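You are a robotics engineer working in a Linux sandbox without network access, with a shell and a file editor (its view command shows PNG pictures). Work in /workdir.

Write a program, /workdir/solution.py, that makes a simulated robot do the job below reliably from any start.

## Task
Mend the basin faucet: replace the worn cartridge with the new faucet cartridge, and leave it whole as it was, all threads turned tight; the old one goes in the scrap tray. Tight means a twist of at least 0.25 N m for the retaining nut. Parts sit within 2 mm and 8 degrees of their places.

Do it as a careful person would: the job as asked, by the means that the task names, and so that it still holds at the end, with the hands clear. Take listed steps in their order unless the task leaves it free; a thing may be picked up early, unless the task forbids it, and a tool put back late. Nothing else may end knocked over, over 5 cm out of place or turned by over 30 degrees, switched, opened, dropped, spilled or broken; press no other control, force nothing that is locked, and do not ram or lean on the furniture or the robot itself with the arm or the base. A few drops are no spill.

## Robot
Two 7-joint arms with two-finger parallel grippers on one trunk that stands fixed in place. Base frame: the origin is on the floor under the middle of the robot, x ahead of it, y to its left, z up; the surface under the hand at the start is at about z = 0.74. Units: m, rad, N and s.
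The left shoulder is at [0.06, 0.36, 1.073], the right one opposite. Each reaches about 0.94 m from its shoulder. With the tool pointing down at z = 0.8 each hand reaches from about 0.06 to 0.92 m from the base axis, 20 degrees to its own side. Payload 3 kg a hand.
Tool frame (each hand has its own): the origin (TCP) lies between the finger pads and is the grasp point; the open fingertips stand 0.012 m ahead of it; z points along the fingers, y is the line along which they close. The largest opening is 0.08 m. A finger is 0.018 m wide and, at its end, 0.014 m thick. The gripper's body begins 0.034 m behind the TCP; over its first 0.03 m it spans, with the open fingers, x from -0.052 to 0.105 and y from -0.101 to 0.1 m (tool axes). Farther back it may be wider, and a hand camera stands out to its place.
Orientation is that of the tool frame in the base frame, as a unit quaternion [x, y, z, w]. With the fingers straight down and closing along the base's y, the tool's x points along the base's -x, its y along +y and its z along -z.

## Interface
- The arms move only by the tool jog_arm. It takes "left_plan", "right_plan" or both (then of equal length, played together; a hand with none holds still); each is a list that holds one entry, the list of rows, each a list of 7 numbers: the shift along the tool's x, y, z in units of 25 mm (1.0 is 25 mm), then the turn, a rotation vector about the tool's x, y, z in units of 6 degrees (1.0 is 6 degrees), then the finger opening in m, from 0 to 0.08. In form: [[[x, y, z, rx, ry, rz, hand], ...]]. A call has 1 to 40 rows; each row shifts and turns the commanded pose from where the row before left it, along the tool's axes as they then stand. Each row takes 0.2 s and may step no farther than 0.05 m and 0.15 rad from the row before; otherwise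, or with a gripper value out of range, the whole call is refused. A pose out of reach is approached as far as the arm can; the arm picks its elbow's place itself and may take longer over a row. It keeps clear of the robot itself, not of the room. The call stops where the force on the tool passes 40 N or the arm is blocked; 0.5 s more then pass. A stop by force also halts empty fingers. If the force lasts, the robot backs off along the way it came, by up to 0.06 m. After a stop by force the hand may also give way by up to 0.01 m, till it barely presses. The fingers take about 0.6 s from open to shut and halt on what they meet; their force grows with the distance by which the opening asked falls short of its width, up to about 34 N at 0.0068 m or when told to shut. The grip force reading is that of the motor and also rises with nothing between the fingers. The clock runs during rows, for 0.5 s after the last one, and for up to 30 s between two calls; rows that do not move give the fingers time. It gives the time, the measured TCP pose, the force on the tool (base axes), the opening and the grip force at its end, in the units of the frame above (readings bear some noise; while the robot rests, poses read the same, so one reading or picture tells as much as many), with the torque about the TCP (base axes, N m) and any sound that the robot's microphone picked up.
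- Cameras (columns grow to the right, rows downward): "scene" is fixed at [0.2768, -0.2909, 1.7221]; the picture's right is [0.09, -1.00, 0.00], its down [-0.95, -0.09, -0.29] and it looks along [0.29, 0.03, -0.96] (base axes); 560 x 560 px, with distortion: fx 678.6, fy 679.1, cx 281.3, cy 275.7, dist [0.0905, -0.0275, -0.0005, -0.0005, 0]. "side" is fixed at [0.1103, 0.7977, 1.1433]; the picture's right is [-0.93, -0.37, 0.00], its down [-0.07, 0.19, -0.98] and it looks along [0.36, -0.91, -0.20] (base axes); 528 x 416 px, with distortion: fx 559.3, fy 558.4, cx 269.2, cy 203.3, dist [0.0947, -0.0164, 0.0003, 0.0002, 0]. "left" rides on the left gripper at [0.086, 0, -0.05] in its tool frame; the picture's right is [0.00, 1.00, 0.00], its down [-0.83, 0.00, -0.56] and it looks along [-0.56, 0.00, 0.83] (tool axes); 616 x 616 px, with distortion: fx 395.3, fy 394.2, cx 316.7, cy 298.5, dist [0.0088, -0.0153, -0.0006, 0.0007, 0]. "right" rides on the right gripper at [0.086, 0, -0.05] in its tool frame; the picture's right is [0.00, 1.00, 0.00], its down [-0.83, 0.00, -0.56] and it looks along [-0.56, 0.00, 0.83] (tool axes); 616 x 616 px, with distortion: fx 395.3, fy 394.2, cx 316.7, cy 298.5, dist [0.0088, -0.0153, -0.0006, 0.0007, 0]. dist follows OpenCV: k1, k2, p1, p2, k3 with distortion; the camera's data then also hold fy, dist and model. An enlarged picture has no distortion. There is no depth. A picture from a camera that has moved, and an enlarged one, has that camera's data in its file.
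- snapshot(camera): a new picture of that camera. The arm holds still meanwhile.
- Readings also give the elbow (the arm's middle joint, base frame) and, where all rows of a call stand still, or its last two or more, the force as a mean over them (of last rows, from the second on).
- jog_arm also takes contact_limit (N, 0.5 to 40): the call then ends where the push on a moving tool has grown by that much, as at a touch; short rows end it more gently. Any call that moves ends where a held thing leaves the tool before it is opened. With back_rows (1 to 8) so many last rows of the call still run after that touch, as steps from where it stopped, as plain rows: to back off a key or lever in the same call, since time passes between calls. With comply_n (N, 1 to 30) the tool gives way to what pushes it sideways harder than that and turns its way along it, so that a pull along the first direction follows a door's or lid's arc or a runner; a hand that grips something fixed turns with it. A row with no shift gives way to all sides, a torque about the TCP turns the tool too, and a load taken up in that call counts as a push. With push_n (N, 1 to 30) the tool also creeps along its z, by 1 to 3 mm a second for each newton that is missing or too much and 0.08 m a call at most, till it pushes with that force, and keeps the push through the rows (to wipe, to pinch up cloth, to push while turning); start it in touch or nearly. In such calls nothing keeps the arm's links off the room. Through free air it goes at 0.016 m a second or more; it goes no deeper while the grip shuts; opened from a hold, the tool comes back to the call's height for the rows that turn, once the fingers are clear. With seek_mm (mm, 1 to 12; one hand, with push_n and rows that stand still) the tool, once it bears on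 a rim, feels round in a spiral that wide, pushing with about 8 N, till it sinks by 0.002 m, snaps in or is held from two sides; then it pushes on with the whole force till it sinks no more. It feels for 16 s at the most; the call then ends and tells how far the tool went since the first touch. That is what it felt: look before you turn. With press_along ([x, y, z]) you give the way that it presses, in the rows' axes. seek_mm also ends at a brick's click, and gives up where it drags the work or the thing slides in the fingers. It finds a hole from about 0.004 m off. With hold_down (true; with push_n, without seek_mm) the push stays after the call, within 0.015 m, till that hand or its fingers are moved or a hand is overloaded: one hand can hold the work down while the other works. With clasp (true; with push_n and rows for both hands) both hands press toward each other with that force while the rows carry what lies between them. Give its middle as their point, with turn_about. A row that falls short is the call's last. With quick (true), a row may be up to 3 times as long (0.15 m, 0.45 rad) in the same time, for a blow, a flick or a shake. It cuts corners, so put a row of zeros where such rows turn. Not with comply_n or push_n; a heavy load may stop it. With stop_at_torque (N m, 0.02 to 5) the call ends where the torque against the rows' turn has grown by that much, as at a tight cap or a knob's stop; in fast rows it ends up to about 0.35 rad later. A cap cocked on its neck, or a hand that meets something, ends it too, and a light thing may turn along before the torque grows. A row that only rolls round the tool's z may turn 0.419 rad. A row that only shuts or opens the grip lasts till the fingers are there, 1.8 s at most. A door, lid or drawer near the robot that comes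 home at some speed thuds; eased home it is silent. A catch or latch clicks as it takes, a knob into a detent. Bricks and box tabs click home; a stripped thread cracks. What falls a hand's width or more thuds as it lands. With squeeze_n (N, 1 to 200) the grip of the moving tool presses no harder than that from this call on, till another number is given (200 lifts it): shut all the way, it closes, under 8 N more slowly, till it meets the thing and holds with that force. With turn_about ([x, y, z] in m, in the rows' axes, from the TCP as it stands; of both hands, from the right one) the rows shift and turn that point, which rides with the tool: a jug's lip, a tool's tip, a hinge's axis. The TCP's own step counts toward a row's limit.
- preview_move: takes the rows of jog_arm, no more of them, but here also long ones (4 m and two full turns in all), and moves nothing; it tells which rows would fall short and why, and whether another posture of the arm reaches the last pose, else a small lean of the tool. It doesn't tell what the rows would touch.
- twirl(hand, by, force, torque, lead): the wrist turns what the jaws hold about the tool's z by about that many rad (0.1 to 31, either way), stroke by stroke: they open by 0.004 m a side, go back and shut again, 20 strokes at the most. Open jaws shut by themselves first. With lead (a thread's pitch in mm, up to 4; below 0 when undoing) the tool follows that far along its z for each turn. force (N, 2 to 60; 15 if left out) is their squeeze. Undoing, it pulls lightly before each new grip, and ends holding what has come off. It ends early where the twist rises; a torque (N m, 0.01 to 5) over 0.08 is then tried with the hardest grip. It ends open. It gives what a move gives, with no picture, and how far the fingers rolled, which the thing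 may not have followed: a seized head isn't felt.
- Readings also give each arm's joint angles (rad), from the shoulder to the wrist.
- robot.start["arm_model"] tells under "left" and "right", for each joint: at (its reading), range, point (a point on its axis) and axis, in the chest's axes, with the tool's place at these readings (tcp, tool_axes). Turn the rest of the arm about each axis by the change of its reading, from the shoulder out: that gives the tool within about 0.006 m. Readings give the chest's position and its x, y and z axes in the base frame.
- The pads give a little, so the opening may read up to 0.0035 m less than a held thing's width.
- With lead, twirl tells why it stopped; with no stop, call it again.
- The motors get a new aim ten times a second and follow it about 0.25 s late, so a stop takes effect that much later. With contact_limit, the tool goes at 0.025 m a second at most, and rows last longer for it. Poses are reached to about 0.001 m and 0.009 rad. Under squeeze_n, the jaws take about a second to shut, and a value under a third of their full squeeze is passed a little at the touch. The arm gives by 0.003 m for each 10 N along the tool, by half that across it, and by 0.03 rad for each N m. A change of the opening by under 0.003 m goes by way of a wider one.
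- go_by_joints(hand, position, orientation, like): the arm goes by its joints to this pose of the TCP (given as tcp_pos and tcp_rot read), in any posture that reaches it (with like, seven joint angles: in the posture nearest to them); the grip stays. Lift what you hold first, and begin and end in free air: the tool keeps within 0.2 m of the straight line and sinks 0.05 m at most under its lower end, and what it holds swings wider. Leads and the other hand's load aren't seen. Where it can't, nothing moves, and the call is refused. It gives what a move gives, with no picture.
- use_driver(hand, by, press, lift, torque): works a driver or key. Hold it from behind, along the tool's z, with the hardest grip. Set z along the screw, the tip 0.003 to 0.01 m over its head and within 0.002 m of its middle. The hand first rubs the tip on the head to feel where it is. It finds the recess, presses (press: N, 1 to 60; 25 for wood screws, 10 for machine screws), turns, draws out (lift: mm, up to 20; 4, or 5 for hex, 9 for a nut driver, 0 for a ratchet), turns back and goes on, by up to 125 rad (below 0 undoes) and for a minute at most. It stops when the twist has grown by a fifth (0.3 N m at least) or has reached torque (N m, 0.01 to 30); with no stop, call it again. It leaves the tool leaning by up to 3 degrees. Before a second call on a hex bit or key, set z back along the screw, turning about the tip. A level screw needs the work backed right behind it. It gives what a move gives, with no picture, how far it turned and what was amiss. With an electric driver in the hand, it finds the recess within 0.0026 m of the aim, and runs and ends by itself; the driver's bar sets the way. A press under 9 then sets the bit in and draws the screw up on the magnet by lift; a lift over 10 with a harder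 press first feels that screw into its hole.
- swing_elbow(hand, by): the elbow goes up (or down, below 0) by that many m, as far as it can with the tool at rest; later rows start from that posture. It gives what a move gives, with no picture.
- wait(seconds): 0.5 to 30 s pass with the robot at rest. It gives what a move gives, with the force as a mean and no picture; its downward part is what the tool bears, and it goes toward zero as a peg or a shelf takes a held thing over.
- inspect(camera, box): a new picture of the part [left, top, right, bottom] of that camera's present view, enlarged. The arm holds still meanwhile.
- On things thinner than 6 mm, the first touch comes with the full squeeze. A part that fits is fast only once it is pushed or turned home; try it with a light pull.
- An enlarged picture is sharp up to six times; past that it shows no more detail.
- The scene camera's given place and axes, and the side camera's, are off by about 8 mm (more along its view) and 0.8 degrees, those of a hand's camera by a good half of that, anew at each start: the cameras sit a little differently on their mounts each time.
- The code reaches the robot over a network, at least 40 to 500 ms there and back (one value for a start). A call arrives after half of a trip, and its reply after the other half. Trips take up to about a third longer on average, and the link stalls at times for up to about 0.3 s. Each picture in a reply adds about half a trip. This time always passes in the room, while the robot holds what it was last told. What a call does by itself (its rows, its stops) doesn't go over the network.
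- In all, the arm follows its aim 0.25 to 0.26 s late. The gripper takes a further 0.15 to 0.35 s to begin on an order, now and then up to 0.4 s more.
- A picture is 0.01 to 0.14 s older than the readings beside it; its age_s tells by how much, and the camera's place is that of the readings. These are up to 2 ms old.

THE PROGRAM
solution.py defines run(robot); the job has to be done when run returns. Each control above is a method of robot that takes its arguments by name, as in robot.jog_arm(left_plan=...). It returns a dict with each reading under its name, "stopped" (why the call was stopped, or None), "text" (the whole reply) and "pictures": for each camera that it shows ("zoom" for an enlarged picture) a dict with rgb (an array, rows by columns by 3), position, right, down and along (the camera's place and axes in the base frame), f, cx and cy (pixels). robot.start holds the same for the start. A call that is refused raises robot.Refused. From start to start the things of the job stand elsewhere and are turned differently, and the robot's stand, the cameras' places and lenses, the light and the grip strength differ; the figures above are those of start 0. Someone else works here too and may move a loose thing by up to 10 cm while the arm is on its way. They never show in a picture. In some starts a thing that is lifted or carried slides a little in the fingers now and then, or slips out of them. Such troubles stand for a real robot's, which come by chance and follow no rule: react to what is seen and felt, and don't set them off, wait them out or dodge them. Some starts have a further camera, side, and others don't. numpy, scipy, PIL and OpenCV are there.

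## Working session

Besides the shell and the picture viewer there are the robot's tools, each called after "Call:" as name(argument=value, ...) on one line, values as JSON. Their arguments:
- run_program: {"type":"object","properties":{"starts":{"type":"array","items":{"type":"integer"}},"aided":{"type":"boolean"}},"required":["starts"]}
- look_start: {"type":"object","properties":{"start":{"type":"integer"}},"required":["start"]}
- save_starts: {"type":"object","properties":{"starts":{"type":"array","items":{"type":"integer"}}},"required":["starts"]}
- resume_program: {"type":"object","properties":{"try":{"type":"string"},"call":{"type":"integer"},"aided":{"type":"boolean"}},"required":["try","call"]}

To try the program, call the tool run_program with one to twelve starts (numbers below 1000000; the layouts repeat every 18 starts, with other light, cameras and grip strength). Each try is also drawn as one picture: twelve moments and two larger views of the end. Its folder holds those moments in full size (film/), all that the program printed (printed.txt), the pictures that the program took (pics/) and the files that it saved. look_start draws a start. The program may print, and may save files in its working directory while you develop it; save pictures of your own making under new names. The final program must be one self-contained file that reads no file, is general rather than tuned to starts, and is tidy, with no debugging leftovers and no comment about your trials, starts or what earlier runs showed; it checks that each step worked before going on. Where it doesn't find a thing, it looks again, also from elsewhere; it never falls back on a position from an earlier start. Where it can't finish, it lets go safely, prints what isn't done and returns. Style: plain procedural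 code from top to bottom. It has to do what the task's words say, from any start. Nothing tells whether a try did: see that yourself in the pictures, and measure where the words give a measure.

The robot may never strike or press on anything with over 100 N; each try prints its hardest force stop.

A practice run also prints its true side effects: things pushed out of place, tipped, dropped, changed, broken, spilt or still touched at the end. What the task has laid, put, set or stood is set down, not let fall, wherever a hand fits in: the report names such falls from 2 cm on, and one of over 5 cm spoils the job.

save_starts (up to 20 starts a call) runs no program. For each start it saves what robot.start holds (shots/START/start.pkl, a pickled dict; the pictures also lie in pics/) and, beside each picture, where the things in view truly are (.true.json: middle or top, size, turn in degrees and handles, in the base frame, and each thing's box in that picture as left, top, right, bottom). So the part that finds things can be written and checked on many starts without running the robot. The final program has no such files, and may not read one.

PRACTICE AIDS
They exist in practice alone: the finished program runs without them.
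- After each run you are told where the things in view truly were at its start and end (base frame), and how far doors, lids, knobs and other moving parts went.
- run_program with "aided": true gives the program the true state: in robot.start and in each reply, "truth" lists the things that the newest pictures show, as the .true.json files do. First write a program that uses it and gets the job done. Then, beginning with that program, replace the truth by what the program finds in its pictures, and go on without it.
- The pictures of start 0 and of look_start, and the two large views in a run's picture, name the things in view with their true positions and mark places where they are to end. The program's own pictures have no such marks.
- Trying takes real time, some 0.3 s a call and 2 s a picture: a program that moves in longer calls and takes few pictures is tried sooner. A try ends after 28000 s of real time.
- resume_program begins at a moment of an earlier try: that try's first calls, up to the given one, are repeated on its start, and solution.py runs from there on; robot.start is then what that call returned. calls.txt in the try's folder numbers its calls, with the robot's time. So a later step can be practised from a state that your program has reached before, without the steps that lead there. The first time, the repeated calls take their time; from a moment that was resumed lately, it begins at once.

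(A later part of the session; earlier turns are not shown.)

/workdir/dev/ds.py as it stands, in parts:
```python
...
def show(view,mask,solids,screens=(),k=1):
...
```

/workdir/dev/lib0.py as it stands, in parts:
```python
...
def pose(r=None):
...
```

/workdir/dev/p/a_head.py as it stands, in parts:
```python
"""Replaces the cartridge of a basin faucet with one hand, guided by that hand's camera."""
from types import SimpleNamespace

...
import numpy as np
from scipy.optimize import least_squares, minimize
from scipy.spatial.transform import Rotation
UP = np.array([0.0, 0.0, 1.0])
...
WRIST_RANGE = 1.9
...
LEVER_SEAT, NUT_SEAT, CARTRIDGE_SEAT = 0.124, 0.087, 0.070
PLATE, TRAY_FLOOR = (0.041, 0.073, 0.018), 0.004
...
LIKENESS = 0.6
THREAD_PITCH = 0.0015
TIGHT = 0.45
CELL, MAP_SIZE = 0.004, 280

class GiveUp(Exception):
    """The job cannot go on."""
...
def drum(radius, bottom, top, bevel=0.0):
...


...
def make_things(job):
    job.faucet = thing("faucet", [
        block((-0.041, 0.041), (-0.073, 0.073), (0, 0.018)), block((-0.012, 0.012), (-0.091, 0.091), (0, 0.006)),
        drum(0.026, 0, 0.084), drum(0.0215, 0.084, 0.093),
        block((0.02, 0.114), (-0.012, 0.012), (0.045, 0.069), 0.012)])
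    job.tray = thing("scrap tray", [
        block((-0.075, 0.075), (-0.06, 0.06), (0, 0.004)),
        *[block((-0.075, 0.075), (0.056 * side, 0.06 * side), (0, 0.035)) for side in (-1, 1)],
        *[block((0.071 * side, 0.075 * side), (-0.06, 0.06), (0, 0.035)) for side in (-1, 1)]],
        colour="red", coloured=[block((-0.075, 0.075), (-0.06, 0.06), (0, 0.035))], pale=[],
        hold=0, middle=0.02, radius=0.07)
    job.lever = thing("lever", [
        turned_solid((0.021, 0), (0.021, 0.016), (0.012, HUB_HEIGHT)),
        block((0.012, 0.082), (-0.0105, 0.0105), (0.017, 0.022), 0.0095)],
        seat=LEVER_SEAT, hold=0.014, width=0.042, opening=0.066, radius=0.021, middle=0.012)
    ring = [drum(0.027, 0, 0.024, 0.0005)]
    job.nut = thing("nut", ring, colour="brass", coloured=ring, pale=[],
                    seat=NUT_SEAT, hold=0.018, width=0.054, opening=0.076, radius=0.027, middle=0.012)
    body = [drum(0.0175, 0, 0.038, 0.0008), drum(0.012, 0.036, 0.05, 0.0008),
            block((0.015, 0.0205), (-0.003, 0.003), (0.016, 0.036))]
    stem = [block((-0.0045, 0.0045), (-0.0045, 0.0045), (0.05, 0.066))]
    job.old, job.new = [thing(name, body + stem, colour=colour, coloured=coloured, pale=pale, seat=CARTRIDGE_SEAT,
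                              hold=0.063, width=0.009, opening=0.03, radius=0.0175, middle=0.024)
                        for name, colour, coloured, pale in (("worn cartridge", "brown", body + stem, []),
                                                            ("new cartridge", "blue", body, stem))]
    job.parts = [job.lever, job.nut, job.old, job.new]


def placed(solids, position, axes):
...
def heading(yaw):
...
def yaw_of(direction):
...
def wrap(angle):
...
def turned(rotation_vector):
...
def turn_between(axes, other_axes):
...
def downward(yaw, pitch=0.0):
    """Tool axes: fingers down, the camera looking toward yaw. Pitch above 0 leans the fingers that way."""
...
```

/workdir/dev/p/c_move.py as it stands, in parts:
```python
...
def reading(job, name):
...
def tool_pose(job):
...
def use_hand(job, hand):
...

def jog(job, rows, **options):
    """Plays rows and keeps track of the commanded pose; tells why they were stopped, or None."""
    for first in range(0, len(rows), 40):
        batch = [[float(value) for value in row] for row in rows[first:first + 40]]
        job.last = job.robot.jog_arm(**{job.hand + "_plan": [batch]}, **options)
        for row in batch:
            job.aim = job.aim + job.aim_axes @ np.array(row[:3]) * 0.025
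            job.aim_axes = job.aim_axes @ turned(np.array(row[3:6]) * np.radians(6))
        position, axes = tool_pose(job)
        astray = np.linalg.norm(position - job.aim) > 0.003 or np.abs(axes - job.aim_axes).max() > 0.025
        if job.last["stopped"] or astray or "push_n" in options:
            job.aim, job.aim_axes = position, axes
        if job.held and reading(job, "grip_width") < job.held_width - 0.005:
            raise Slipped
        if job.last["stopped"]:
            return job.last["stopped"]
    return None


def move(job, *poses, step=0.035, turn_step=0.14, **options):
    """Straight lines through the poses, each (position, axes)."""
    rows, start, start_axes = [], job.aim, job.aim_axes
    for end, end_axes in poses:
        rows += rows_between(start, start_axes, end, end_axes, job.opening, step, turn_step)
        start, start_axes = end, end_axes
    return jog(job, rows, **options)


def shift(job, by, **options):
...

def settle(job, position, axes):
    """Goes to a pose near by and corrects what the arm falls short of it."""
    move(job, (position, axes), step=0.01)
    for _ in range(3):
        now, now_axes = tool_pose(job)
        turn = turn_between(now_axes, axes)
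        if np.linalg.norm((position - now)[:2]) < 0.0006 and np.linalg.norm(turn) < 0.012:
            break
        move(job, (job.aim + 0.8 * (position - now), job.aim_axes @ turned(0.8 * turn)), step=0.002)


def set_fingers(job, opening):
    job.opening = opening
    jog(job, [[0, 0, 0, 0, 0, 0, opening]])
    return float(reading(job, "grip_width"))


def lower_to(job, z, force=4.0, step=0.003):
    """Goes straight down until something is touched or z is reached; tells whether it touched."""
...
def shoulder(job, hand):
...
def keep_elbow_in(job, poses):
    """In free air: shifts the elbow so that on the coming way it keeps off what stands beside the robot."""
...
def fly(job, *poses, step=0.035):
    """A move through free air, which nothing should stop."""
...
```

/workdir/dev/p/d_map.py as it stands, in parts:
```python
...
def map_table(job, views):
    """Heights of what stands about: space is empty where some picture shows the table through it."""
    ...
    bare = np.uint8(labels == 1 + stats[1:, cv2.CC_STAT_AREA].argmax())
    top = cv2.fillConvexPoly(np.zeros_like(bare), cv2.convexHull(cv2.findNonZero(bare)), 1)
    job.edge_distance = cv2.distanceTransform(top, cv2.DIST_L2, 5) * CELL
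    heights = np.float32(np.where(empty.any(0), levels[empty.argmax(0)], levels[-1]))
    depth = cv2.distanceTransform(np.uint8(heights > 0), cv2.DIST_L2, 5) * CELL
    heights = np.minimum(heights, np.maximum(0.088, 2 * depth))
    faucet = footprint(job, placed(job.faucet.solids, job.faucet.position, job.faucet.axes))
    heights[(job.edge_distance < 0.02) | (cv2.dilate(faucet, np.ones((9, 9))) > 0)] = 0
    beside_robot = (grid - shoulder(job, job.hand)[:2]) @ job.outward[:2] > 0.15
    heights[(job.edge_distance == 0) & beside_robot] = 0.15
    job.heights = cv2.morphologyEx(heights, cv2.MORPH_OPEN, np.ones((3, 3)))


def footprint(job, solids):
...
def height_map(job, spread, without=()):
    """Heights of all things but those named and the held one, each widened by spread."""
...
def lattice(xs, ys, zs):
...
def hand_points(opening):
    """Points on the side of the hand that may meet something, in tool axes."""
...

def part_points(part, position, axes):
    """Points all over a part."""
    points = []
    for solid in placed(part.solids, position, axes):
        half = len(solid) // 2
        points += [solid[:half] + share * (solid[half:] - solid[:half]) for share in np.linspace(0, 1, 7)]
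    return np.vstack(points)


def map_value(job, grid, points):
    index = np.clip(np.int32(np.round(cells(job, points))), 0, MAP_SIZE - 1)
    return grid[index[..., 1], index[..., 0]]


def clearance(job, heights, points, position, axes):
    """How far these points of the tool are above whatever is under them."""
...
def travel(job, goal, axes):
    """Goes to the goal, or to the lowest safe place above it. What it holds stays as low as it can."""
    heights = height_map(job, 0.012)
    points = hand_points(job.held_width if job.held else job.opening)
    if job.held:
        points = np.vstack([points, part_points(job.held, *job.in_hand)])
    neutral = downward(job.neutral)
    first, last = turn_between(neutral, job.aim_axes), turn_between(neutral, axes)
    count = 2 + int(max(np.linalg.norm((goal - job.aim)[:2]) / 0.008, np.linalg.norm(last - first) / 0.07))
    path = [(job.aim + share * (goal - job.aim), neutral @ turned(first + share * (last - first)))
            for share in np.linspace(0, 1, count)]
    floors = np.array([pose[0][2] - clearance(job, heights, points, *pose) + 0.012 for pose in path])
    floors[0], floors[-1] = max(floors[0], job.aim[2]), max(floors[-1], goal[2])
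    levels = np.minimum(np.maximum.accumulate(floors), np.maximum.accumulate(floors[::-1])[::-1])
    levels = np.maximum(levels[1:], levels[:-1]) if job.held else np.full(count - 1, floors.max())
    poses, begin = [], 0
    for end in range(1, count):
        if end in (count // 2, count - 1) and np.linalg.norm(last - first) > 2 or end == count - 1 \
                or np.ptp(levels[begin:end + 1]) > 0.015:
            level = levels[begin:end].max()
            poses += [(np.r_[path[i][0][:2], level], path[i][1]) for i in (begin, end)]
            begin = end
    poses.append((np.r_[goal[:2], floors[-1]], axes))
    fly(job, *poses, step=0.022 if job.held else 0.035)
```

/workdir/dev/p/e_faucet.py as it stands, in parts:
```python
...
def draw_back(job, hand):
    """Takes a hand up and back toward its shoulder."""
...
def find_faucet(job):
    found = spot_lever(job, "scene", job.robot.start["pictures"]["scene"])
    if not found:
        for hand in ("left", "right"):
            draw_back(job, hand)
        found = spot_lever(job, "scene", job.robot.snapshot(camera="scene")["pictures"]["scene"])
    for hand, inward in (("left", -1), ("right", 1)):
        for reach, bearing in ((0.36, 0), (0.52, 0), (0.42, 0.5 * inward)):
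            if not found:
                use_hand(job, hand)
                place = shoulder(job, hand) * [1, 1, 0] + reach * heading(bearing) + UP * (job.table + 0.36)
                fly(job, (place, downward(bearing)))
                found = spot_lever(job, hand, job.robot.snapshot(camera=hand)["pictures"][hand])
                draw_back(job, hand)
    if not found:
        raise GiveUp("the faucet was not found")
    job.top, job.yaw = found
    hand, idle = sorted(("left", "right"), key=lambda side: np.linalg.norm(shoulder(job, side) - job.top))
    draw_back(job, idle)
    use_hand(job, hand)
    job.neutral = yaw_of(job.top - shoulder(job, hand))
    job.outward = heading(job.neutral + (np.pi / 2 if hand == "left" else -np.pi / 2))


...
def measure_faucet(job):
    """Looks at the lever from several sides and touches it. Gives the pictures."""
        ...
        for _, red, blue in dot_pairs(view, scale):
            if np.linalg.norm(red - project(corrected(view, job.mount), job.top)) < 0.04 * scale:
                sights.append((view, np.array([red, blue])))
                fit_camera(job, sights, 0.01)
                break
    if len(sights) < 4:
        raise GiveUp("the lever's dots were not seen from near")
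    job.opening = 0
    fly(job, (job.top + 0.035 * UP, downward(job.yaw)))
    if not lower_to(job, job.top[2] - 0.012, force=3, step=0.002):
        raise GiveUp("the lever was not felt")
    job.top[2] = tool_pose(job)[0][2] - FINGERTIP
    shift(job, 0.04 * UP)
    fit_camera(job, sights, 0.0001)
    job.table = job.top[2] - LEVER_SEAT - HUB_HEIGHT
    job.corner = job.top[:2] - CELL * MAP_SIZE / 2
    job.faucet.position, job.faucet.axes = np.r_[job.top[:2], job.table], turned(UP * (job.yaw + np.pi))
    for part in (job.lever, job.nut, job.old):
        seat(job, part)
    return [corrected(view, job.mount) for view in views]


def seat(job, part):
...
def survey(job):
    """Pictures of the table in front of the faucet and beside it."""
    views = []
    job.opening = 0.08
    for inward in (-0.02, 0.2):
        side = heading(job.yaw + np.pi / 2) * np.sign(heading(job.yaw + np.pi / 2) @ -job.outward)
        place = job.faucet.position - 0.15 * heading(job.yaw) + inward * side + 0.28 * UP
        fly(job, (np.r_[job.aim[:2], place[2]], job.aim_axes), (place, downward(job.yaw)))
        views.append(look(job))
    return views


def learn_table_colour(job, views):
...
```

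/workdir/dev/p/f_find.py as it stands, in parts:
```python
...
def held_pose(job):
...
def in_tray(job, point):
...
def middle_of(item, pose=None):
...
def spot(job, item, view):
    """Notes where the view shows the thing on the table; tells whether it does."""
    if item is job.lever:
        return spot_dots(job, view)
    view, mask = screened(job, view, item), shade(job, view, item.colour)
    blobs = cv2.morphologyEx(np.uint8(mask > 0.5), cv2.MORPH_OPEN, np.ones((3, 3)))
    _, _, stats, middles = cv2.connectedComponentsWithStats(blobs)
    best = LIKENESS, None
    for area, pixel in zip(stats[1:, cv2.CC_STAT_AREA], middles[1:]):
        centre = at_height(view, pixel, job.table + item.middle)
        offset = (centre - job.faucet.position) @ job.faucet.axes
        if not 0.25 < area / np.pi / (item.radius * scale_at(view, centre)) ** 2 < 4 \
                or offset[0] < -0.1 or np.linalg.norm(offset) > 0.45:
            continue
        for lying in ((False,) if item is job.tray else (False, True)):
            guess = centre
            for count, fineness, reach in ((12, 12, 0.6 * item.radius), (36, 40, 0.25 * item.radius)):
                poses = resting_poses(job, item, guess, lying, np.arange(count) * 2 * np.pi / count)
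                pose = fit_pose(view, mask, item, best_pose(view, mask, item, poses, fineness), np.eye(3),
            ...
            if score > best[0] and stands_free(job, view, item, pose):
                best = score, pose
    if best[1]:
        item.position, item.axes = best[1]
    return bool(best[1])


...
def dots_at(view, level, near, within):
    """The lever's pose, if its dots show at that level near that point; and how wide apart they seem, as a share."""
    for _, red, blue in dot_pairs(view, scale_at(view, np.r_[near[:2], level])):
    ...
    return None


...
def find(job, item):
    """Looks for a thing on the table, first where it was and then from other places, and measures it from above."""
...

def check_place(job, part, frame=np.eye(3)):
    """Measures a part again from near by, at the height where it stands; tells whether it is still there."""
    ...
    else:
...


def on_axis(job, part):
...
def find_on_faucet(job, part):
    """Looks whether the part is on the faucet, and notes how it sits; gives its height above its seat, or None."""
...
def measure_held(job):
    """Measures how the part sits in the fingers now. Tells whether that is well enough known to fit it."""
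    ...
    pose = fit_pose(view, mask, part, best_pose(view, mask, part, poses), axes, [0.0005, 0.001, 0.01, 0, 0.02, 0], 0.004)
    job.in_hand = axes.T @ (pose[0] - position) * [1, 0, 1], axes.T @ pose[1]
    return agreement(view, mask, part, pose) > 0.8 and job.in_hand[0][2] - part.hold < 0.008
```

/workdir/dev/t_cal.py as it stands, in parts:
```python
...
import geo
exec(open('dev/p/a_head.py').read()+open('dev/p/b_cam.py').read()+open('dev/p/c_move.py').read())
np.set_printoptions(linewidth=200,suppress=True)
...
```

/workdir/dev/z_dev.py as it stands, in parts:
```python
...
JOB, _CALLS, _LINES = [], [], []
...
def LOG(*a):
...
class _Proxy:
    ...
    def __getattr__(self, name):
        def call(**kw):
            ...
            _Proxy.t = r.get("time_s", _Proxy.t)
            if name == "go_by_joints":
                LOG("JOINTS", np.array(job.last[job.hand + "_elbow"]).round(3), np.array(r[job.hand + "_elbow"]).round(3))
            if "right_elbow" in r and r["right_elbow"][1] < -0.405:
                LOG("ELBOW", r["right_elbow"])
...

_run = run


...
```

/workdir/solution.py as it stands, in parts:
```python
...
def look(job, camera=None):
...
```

```bash
cd /workdir; python3 - <<'E'
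s=open('dev/p/c_move.py').read()
old=s[s.index('def jog('):s.index('def move(')]
new='''def roll_rows(angle, step, opening):
    count = max(1, int(np.ceil(abs(angle) / step)))
    return [[0, 0, 0, 0, 0, angle / count / np.radians(6), opening]] * count


def jog(job, rows, **options):
    """Plays rows and keeps track of the commanded pose; tells why they were stopped, or None."""
    for first in range(0, len(rows), 40):
        batch = [[float(value) for value in row] for row in rows[first:first + 40]]
        job.last = job.robot.jog_arm(**{job.hand + "_plan": [batch]}, **options)
        for row in batch:
            job.aim = job.aim + job.aim_axes @ np.array(row[:3]) * 0.025
            job.aim_axes = job.aim_axes @ turned(np.array(row[3:6]) * np.radians(6))
        position, axes = tool_pose(job)
        turn = turn_between(job.aim_axes, axes)
        astray = np.linalg.norm(position - job.aim) > 0.003 or np.linalg.norm(turn) > 0.025
        trust = 1 if job.last["stopped"] or astray else 0.3
        job.aim, job.aim_axes = job.aim + trust * (position - job.aim), job.aim_axes @ turned(trust * turn)
        if job.held and reading(job, "grip_width") < job.held_width - 0.005:
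            raise Slipped
        if job.last["stopped"]:
            return job.last["stopped"]
    return None


'''
s=s.replace(old,new)
old=s[s.index('def settle('):s.index('def set_fingers(')]
new='''def settle(job, position, axes):
    """Goes to a pose near by, and again while the hand is found off it."""
    for _ in range(3):
        move(job, (position, axes), step=0.005)
        now, now_axes = tool_pose(job)
        if np.linalg.norm((position - now)[:2]) < 0.0012 and np.linalg.norm(turn_between(now_axes, axes)) < 0.015:
            break


'''
s=s.replace(old,new); open('dev/p/c_move.py','w').write(s)

s=open('dev/p/d_map.py').read()
s=s.replace('''    beside_robot = (grid - shoulder(job, job.hand)[:2]) @ job.outward[:2] > 0.15
''','''    beside_robot = (grid - job.top[:2]) @ job.outward[:2] > 0.19
''')
old=s[s.index('def part_points'):s.index('def map_value')]
new='''def part_points(part, position, axes):
    """Points all over a part."""
    points = []
    for solid in placed(part.solids, position, axes):
        half = len(solid) // 2
        ends = solid[:half:1 + half // 16], solid[half::1 + half // 16]
        points += [ends[0] + share * (ends[1] - ends[0]) for share in np.linspace(0, 1, 6)]
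    return np.vstack(points)


'''
s=s.replace(old,new)
s=s.replace("floors = np.array([pose[0][2] - clearance(job, heights, points, *pose) + 0.012 for pose in path])",
 "margin = 0.018 if job.held else 0.012\n    floors = np.array([pose[0][2] - clearance(job, heights, points, *pose) + margin for pose in path])")
open('dev/p/d_map.py','w').write(s)

s=open('dev/p/e_faucet.py').read()
s=s.replace('''    job.outward = heading(job.neutral + (np.pi / 2 if hand == "left" else -np.pi / 2))
''','')
s=s.replace('''    job.corner = job.top[:2] - CELL * MAP_SIZE / 2
''','''    job.corner = job.top[:2] - CELL * MAP_SIZE / 2
    job.outward = heading(job.yaw + np.pi / 2) * np.sign(heading(job.yaw + np.pi / 2) @ job.top)
''')
s=s.replace('''        side = heading(job.yaw + np.pi / 2) * np.sign(heading(job.yaw + np.pi / 2) @ -job.outward)
        place = job.faucet.position - 0.15 * heading(job.yaw) + inward * side + 0.28 * UP
''','''        place = job.faucet.position - 0.15 * heading(job.yaw) - inward * job.outward + 0.28 * UP
''')
s=s.replace("force=3, step=0.002)","force=3, step=0.0012)").replace("fly(job, (job.top + 0.035 * UP, downward(job.yaw)))","fly(job, (job.top + 0.03 * UP, downward(job.yaw)))")
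open('dev/p/e_faucet.py','w').write(s)

s=open('dev/p/f_find.py').read()
s=s.replace('''                best = score, pose
''','''                best = score, pose
            if score > 0.88:
                break
''')
s=s.replace("def check_place(job, part, frame=np.eye(3)):","def check_place(job, part):")
s=s.replace('''    """The lever's pose, if its dots show at that level near that point; and how wide apart they seem, as a share."""''','''    """The lever's pose, if its dots show at that level near that point."""''')
s=s.replace("job.in_hand = axes.T @ (pose[0] - position) * [1, 0, 1], axes.T @ pose[1]","job.in_hand = axes.T @ (pose[0] - position), axes.T @ pose[1]")
open('dev/p/f_find.py','w').write(s)

s=open('dev/p/a_head.py').read()
s=s.replace("seat=LEVER_SEAT, hold=0.014, width=0.042, opening=0.066,","seat=LEVER_SEAT, slack=0.004, hold=0.014, width=0.042,")
s=s.replace("seat=NUT_SEAT, hold=0.018, width=0.054, opening=0.076,","seat=NUT_SEAT, slack=0.0066, hold=0.018, width=0.054,")
s=s.replace("hold=0.063, width=0.009, opening=0.03,","slack=0.003, hold=0.063, width=0.009,")
s=s.replace("THREAD_PITCH = 0.0015\nTIGHT = 0.45\n","THREAD_PITCH, THREAD_LENGTH = 0.0015, 0.0045\nSTROKE, TIGHT = np.radians(100), 0.5\nFINGER_ROOM = 0.022\nPITCHES = np.arange(-8, 6) / 10\nNUDGES = np.array([(0, 0), (0, 0), (1, 0), (-1, 0), (0, 0.8), (0, -0.8), (0, 0), (1.8, 0), (-1.8, 0)]) / 1000\n")
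open('dev/p/a_head.py','w').write(s)
E
cat > dev/p/g_handle.py <<'E'


# ---------------------------------------------------------------- taking a part

def wrist_yaws(job, step=np.radians(10)):
    return job.neutral + np.arange(-WRIST_RANGE, WRIST_RANGE + 1e-6, step)


def within_wrist(job, yaw):
    return abs(wrap(yaw - job.neutral)) <= WRIST_RANGE + 1e-6


def tilt_of(axes):
    return np.arccos(np.clip(axes[2, 2], -1, 1))


def back_yaw(axes):
    """The way that a hand's camera looks, or the way from a part's front to its back."""
    return yaw_of(np.cross(UP, axes[:, 1] * np.sign(axes[2, 2] + 1e-9)))


def stroke_start(job, sense):
    """The hand's yaw at the start of a stroke on the nut; sense is 1 to do it up and -1 to undo it."""
    room = WRIST_RANGE - STROKE / 2
    return job.neutral + np.clip(wrap(job.yaw - job.neutral), -room, room) + sense * STROKE / 2


def fitting_axes(job, part, axes_in_hand):
    """How the hand must be turned to put the part on the faucet, or None if it can't be."""
    axes = job.faucet.axes @ axes_in_hand.T
    if part is job.nut:
        axes = turned(UP * (stroke_start(job, 1) - back_yaw(axes))) @ axes
    return axes if within_wrist(job, back_yaw(axes)) and tilt_of(-axes) < 0.08 else None


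def choose_grip(job, part):
    """The best way to grip a part as it stands or lies: the point, the tool's axes and the part's width there."""
    point, width = part.position + part.hold * part.axes[:, 2], part.width
    if abs(part.axes[2, 2]) < 0.8:
        point, width, yaws = middle_of(part), 2 * part.radius, yaw_of(part.axes[:, 2]) + np.array([0, np.pi])
    elif part is job.nut:
        yaws = wrist_yaws(job)
    else:
        turns = [0, -0.5, 0.5, np.pi, 2.64, -2.64] if part is job.lever else np.arange(4) * np.pi / 2
        yaws = back_yaw(part.axes) + np.array(turns)
    heights = np.maximum(height_map(job, 0.004, without=[part]),
                         footprint(job, placed(part.solids, part.position, part.axes)))
    points, options = hand_points(width + FINGER_ROOM), []
    for yaw in (yaw for yaw in yaws if within_wrist(job, yaw)):
        for pitch in PITCHES:
            axes = downward(yaw, pitch)
            place = np.r_[point[:2], max(point[2], job.table + 0.014 + 0.004 * abs(pitch))]
            room = clearance(job, heights, points, place, axes)
            fitting = fitting_axes(job, part, axes.T @ part.axes)
            cost = 3 * (room < 0) - 20 * min(room, 0.0015) + 0.2 * abs(pitch) + 0.01 * abs(wrap(yaw - job.neutral))
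            cost += 1 if fitting is None else 0.05 * abs(wrap(back_yaw(fitting) - job.yaw))
            cost += min(tilt_of(downward(yaw, later) @ axes.T @ part.axes) for later in PITCHES)
            cost += 0.4 * sum(np.linalg.norm(turn_between(axes, other)) < 0.35 for other in job.failed_grips)
            options.append((cost, place, axes))
    return *min(options, key=lambda option: option[0])[1:], width


def note_held(job, part):
    position, axes = tool_pose(job)
    job.held, job.held_width = part, float(reading(job, "grip_width"))
    job.in_hand = axes.T @ (part.position - position), axes.T @ part.axes


def grips(job, width):
    return width - 0.004 < reading(job, "grip_width") < width + 0.002


def come_down(job, point, axes):
    """Lowers the open fingers round a part; tells whether they got there untouched."""
    settle(job, np.r_[point[:2], job.aim[2]], axes)
    if lower_to(job, point[2], force=5, step=0.004):
        shift(job, 0.02 * UP)
        job.failed_grips.append(axes)
        return False
    return True


def take_from_table(job, part):
    point, axes, width = choose_grip(job, part)
    job.opening = width + FINGER_ROOM
    travel(job, point + 0.035 * UP, axes)
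    before = part.position
    if not check_place(job, part) or not come_down(job, point + part.position - before, axes):
        return False
    set_fingers(job, 0)
    if not grips(job, width):
        set_fingers(job, width + FINGER_ROOM)
        job.failed_grips.append(axes)
        return False
    position, axes = tool_pose(job)
    part.position = part.position - axes[:, 1] * ((part.position - position) @ axes[:, 1])
    if width == job.new.width:
        part.axes = turned(UP * wrap(4 * (back_yaw(axes) - back_yaw(part.axes))) / 4) @ part.axes
    check_place(job, part)
    note_held(job, part)
    return True


def take_from_faucet(job, part):
    axes = downward(stroke_start(job, -1) if part is job.nut else back_yaw(part.axes))
    point = part.position + part.hold * UP
    job.opening = part.width + FINGER_ROOM
    travel(job, point + 0.03 * UP, axes)
    keep_elbow_in(job, [(point, axes), *[(point, downward(stroke_start(job, 1)))] * (part is job.nut)])
    if not come_down(job, point, axes):
        return False
    if part is job.nut:
        undo_nut(job)
    set_fingers(job, 0)
    if not grips(job, part.width):
        set_fingers(job, part.width + FINGER_ROOM)
        return False
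    part.position = tool_pose(job)[0] - part.hold * UP
    note_held(job, part)
    return True


def lift(job):
    """Raises the held part straight up till it is clear of what it stood on or in."""
    room = clearance(job, height_map(job, 0), part_points(job.held, *job.in_hand), job.aim, job.aim_axes)
    stopped = shift(job, UP * max(0.014 - room, 0.005), step=0.005)
    if stopped:
        raise GiveUp("the " + job.held.name + " would not lift: " + stopped)


def release(job):
    part, job.held = job.held, None
    part.position, part.axes = held_pose(job)
    set_fingers(job, min(job.held_width + FINGER_ROOM, 0.08))
    shift(job, 0.03 * UP, step=0.01)


# ---------------------------------------------------------------- setting a part down

def parking_places(job, part):
    """Free places for a part and the hand around it, best first, as rows of cost, x, y and the hand's yaw."""
    scrap = footprint(job, placed([drum(0.035, 0, 0.075)], job.tray.position, np.eye(3)))
    heights = np.maximum(height_map(job, 0.012, without=[part]), scrap)
    body = part_points(part, -UP * part.hold, np.eye(3)) * [1, -1, -1]
    points = np.vstack([hand_points(part.width + FINGER_ROOM), body])
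    spots = job.faucet.position + lattice(*[np.arange(-0.32, 0.321, 0.008)] * 2, [0])
    offsets, edge = spots - job.faucet.position, map_value(job, job.edge_distance, spots)
    costs = (np.linalg.norm(offsets, axis=1) + 5 * np.maximum(offsets @ job.outward - 0.1, 0)
             + 2 * np.maximum(0.07 - edge, 0) + 5 * np.maximum(offsets @ heading(job.yaw) + 0.03, 0))
    usable = (map_value(job, heights, spots) == 0) & (edge > 0.038) & (costs < 0.6)
    spots, costs = spots[usable], costs[usable]
    places = []
    for yaw in wrist_yaws(job):
        world = spots[:, None] + UP * part.hold + points @ downward(yaw).T
        free = (world[..., 2] - job.table - map_value(job, heights, world) > -0.001).all(1)
        free &= (map_value(job, job.edge_distance, world[:, -len(body):]) > 0.005).all(1)
        places += [(cost + 0.015 * (yaw - job.neutral) ** 2, *spot[:2], yaw)
                   for cost, spot in zip(costs[free], spots[free])]
    if not places:
        raise GiveUp("no room was found for the " + part.name)
    return np.array(sorted(places))[:3000]


def leave_room_for_nut(job, places):
    """The lever's parking places, each weighed with the best place that it leaves for the nut."""
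    nuts = parking_places(job, job.nut)
    across = np.c_[-np.sin(nuts[:, 3]), np.cos(nuts[:, 3])]
    nut_and_fingers = nuts[:, None, 1:3] + [[-0.045], [0], [0.045]] * across[:, None]
    for place in places:
        handle = -heading(place[3])[:2]
        offsets = nut_and_fingers - place[1:3]
        gaps = np.linalg.norm(offsets - np.clip(offsets @ handle, 0, 0.08)[..., None] * handle, axis=2)
        place[0] += nuts[(gaps > [0.048, 0.066, 0.048]).all(1), 0].min(initial=1.0)
    return places[np.argsort(places[:, 0])]


def choose_set_down(job, places, level):
    """The hand's pose that stands the held part at one of the places, as upright as the hand can."""
    part, options = job.held, []
    body = part_points(part, *job.in_hand)
    points = np.vstack([hand_points(min(job.held_width + FINGER_ROOM, 0.08)), body])
    for pitch in PITCHES:
        lowest = (body @ downward(0, pitch)[2]).min()
        if (points @ downward(0, pitch)[2]).min() < lowest - 1e-6:
            continue
        for yaw in wrist_yaws(job):
            axes = downward(yaw, pitch)
            part_axes, middle = axes @ job.in_hand[1], axes @ middle_of(part, job.in_hand)
            for cost, x, y, wanted in places:
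                cost += tilt_of(part_axes) + 0.1 * abs(wrap((yaw if part is job.nut else back_yaw(part_axes)) - wanted))
                options.append((cost, np.array([x - middle[0], y - middle[1], level - lowest]), axes))
    heights = height_map(job, 0.007)
    for _, position, axes in sorted(options, key=lambda option: option[0]):
        if clearance(job, heights, points, position, axes) > -0.001:
            return position, axes
    raise GiveUp("no way was found to set the " + job.held.name + " down")


def set_down(job, position):
    """Lowers the held part till it stands, and lets go of it."""
    if job.aim[2] > position[2] + 0.025:
        lower_to(job, position[2] + 0.02, force=5, step=0.005)
    if not lower_to(job, position[2] - 0.015):
        raise GiveUp("the " + job.held.name + " found nothing to stand on")
    release(job)


def park(job):
    places = parking_places(job, job.held)
    if job.held is job.lever and on_axis(job, job.nut):
        places = leave_room_for_nut(job, places)
    position, axes = choose_set_down(job, places[np.unique(np.int32(np.geomspace(1, len(places), 60))) - 1], job.table)
    travel(job, position, axes)
    set_down(job, position)


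def put_in_tray(job):
    for _ in range(4):
        before = job.tray.position
        position, axes = choose_set_down(job, [(0, *before[:2], job.yaw)], job.table + TRAY_FLOOR)
        travel(job, position + 0.045 * UP, axes)
        if not spot(job, job.tray, look(job)):
            break
        if np.linalg.norm(job.tray.position - before) < 0.012:
            return set_down(job, position)
    park(job)
    find(job, job.tray)
E
cat > dev/p/h_job.py <<'E'


# ---------------------------------------------------------------- the nut's thread

def stroke(job, sense, step, **options):
    """Grips the nut and turns it; gives how far the hand turned and why it stopped."""
    before = tool_pose(job)[1]
    stopped = jog(job, [[0] * 7] * (not job.held) + roll_rows(sense * STROKE, step, 0), **options)
    job.held, job.opening = None, 0
    return abs(turn_between(before, tool_pose(job)[1])[2]), stopped


def swing_back(job, sense, rise):
    """Opens the fingers and takes them round to the start of the next stroke."""
    job.opening, axes = job.nut.width + 0.012, downward(stroke_start(job, sense))
    jog(job, [[0] * 6 + [job.opening]] + roll_rows(turn_between(job.aim_axes, axes)[2], 0.3, job.opening))
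    settle(job, job.faucet.position + UP * (NUT_SEAT + job.nut.hold + rise), axes)


def undo_nut(job):
    """Unscrews the nut till it follows a light pull."""
    rise = job.nut.position[2] - job.table - NUT_SEAT
    for _ in range(20):
        angle, _ = stroke(job, -1, 0.3)
        rise = min(rise + angle / (2 * np.pi) * THREAD_PITCH, max(rise, THREAD_LENGTH))
        if rise > THREAD_LENGTH - 0.0005 and grips(job, job.nut.width) \
                and not shift(job, 0.007 * UP, step=0.002, contact_limit=6):
            return
        swing_back(job, -1, rise)
    raise GiveUp("the nut would not come off")


def do_up_nut(job):
    """Screws the held nut down till a fresh grip can't turn it farther; tells whether it got so tight."""
    rise, resisted = THREAD_LENGTH, False
    for count in range(20):
        angle, stopped = stroke(job, 1, 0.135, stop_at_torque=TIGHT, **({} if count else {"push_n": 5}))
        rise = max(rise - angle / (2 * np.pi) * THREAD_PITCH, 0)
        tight = resisted and "torque" in (stopped or "") and angle < 0.3
        resisted = "torque" in (stopped or "")
        if tight:
            break
        swing_back(job, 1, rise)
    set_fingers(job, job.nut.width + FINGER_ROOM)
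    shift(job, 0.03 * UP, step=0.01)
    job.nut.position = job.faucet.position + UP * (NUT_SEAT + rise)
    return tight


# ---------------------------------------------------------------- putting a part on the faucet

def lower_into_place(job, lenient):
    """Lowers the held part onto its seat. Where it catches, it is raised a little and tried beside."""
    part = job.held
    seat_point = job.faucet.position + UP * part.seat
    for count, nudge in enumerate(NUDGES):
        if count % 3 == 0:
            axes = fitting_axes(job, part, job.in_hand[1])
            if axes is None:
                return False
            if count:
                lift(job)
            travel(job, seat_point - axes @ job.in_hand[0], axes)
            if not measure_held(job) and not lenient:
                return False
        axes = fitting_axes(job, part, job.in_hand[1])
        if axes is None:
            return False
        goal = seat_point + axes @ (np.r_[nudge, 0] - job.in_hand[0] * [1, 0, 1])
        settle(job, np.r_[goal[:2], job.aim[2]], axes)
        lower_to(job, goal[2] - 0.003, force=3.5, step=0.0016)
        if tool_pose(job)[0][2] - goal[2] < part.slack:
            return True
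        shift(job, 0.004 * UP, step=0.002)
    return False


def press_lever_home(job):
    """Presses the held lever onto the stem; tells whether it then withstands a light pull."""
    shift(job, -0.008 * UP, step=0.001, contact_limit=14)
    fast = bool(shift(job, 0.005 * UP, step=0.0006, contact_limit=2.5))
    shift(job, -0.012 * UP, step=0.001, contact_limit=14)
    return fast


def put_on_faucet(job):
    part = job.held
    job.fast = False
    job.fittings += 1
    if not lower_into_place(job, lenient=job.fittings > 2):
        lift(job)
        park(job)
    elif part is job.nut:
        job.fast = do_up_nut(job)
    else:
        job.fast = part is job.new or press_lever_home(job)
        release(job)


# ---------------------------------------------------------------- the job

def locate(job, part):
    near_faucet = np.linalg.norm((part.position - job.faucet.position)[:2]) < 0.04 and part.position[2] > job.table + 0.05
    if not near_faucet or find_on_faucet(job, part) is None:
        part.position = np.r_[part.position[:2], job.table]
        find(job, part)


def bring(job, part, put, arrived):
    """Takes a part and puts it somewhere, then looks where it is; again till it has arrived."""
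    job.failed_grips, job.fittings, job.fast = [], 0, False
    for _ in range(10):
        try:
            if (take_from_faucet if on_axis(job, part) else take_from_table)(job, part):
                lift(job)
                put(job)
        except Slipped:
            job.held = None
            part.position, part.axes = held_pose(job)
            shift(job, 0.02 * UP, step=0.01)
        locate(job, part)
        if arrived(job, part):
            return
    raise GiveUp("the " + part.name + " could not be brought to its place")


def is_off(job, part):
    return not on_axis(job, part)


def is_scrapped(job, part):
    return is_off(job, part) and in_tray(job, middle_of(part))


def is_fitted(job, part):
    fitted = job.fast and on_axis(job, part) and abs(part.position[2] - job.table - part.seat) < 0.0016 \
        and (part is not job.lever or abs(wrap(back_yaw(part.axes) - job.yaw)) < 0.12)
    if fitted:
        seat(job, part)
    return fitted


def look_over_the_work(job):
    find_faucet(job)
    views = measure_faucet(job) + survey(job)
    learn_table_colour(job, views[-2:])
    map_table(job, views)
    for item in (job.tray, job.new):
        for view in views[-2:]:
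            spot(job, item, view)
    for item in (job.tray, job.new):
        find(job, item)


def mend_faucet(job):
    look_over_the_work(job)
    for part in (job.lever, job.nut):
        bring(job, part, park, is_off)
        job.to_do.pop(0)
    bring(job, job.old, put_in_tray, is_scrapped)
    job.to_do.pop(0)
    for part in (job.new, job.nut, job.lever):
        find(job, part)
        bring(job, part, put_on_faucet, is_fitted)
        job.to_do.pop(0)


def stand_clear(job):
    """Sets down what the hand may still hold, opens it and takes it away."""
    troubles = GiveUp, Slipped, job.robot.Refused
    with suppress(*troubles):
        if job.held:
            lift(job)
            park(job)
    with suppress(*troubles):
        if job.held:
            lower_to(job, job.table, force=5, step=0.004)
    job.held = None
    with suppress(*troubles):
        set_fingers(job, 0.08)
        draw_back(job, job.hand)


def run(robot):
    job = SimpleNamespace(robot=robot, last=robot.start, mount=np.zeros(6), table=0.74, held=None, to_do=[
        "take the lever off", "take the nut off", "put the worn cartridge in the scrap tray",
        "put the new cartridge in", "screw the nut tight", "press the lever on"])
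    make_things(job)
    use_hand(job, "right")
    try:
        mend_faucet(job)
    except (GiveUp, robot.Refused) as why:
        print("Stopped:", why)
        print("Not done:", "; ".join(job.to_do))
    stand_clear(job)
E
sed -i 's/^from types import SimpleNamespace/from contextlib import suppress\nfrom types import SimpleNamespace/; s/import least_squares, minimize/import least_squares/' dev/p/a_head.py
python3 - <<'E'
s=open('/workdir/dev/z_dev.py').read()
s=s.replace('''_run = run
''','''def _truth(name):
    name = {"lever": "faucet lever", "nut": "retaining nut", "new cartridge": "faucet cartridge"}.get(name, name)
    for n, kw, r, st in _CALLS[::-1][:3]:
        for t in r.get("truth") or []:
            if t["name"] == name and "centre" in t and r.get("pictures"):
                axes = turned(UP * np.radians(t["yaw"] - (0 if name == "scrap tray" else 90)))
                off = {"faucet lever": [0.031, 0, 0.0157], "retaining nut": [0, 0, 0.012], "scrap tray": [0, 0, 0.0175]}.get(name, [0.0015, 0, 0.033])
                return np.array(t["centre"]) - axes @ off, axes, t["tilt"]


def _where(job, it):
    if it.position is None:
        return ""
    p, a = held_pose(job) if it is job.held else (it.position, it.axes)
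    s = "%s at %s y%.0f t%.0f" % (it.name, ((p - job.faucet.position) @ job.faucet.axes * 1000).round(1), np.degrees(wrap(back_yaw(a) - job.yaw)), np.degrees(tilt_of(a)))
    t = _truth(it.name)
    if t:
        s += " ERR %s y%.1f truetilt %s" % (((p - t[0]) * 1000).round(1), np.degrees(wrap(back_yaw(a) - back_yaw(t[1]))), t[2])
    return s


def _trace(name, show):
    f = globals()[name]

    def g(*a, **k):
        if not JOB:
            JOB.append(a[0])
        try:
            r = f(*a, **k)
        except Exception as e:
            LOG("!!", name, repr(e))
            raise
        s = show(r, *a, **k)
        if s is not None:
            LOG(name, s)
        return r
    globals()[name] = g


_trace("make_things", lambda r, j: None)
_trace("measure_faucet", lambda r, j: "%s %.2f" % (j.top.round(4), np.degrees(j.yaw)))
_trace("find", lambda r, j, it: _where(j, it))
_trace("find_on_faucet", lambda r, j, it: "%s %s" % (r if r is None else round(r * 1000, 1), _where(j, it)))
_trace("check_place", lambda r, j, it: "%s %s" % (r, _where(j, it)))
_trace("measure_held", lambda r, j: "%s %s inhand %s" % (r, _where(j, j.held), (j.in_hand[0] * 1000).round(1)))
_trace("choose_grip", lambda r, j, it: "yaw %.0f pitch %.0f" % (np.degrees(back_yaw(r[1])), np.degrees(tilt_of(-r[1]))))
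_trace("choose_set_down", lambda r, j, *a: "%s yaw %.0f pitch %.0f" % (((r[0] - j.faucet.position) @ j.faucet.axes).round(3), np.degrees(back_yaw(r[1])), np.degrees(tilt_of(-r[1]))))
_trace("take_from_table", lambda r, j, it: None if r else "FAILED")
_trace("take_from_faucet", lambda r, j, it: None if r else "FAILED")
_trace("lower_to", lambda r, j, *a, **k: _where(j, j.held) if j.held and k.get("force") == 3.5 else None)
_trace("lower_into_place", lambda r, j, **k: r)
_trace("press_lever_home", lambda r, j: r)
_trace("stroke", lambda r, j, sense, *a, **k: "%.0f %s" % (np.degrees(r[0]), r[1][30:60]) if r[1] else None)
_trace("do_up_nut", lambda r, j: r)
_trace("bring", lambda r, j, it, *a: "DONE " + it.name)
_trace("travel", lambda r, *a: None)
_trace("lift", lambda r, *a: None)
_run = run
''')
s=s.replace('''            odd = [''','''            if "passed its limit" in (r.get("stopped") or ""):
                LOG("FORCE", r["stopped"][:80])
            odd = [''')
s=s.replace('''            if name == "go_by_joints":
                LOG("JOINTS", np.array(job.last[job.hand + "_elbow"]).round(3), np.array(r[job.hand + "_elbow"]).round(3))
''','')
open('/workdir/dev/z_dev.py','w').write(s)
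E
cat > dev/mk.sh <<'E'
cd /workdir; cat dev/p/[a-y]_*.py "$@" dev/z_dev.py > solution.py; python3 -c "import ast;ast.parse(open('solution.py').read())"; python3 -m pyflakes solution.py 2>/dev/null
E
sh dev/mk.sh; python3 - <<'E'
exec(open('/workdir/dev/base.py').read())
for y in (0,1,-2): print(back_yaw(downward(y)),back_yaw(downward(y,-.5)),back_yaw(turned(UP*(y+np.pi))), tilt_of(-downward(y,.3)))
E
```

```text
0.0 0.0 -1.2246467991473532e-16 0.3000000000000005
1.0 0.9999999999999999 1.0 0.29999999999999977
-1.9999999999999998 -1.9999999999999998 -2.0 0.2999999999999994
```

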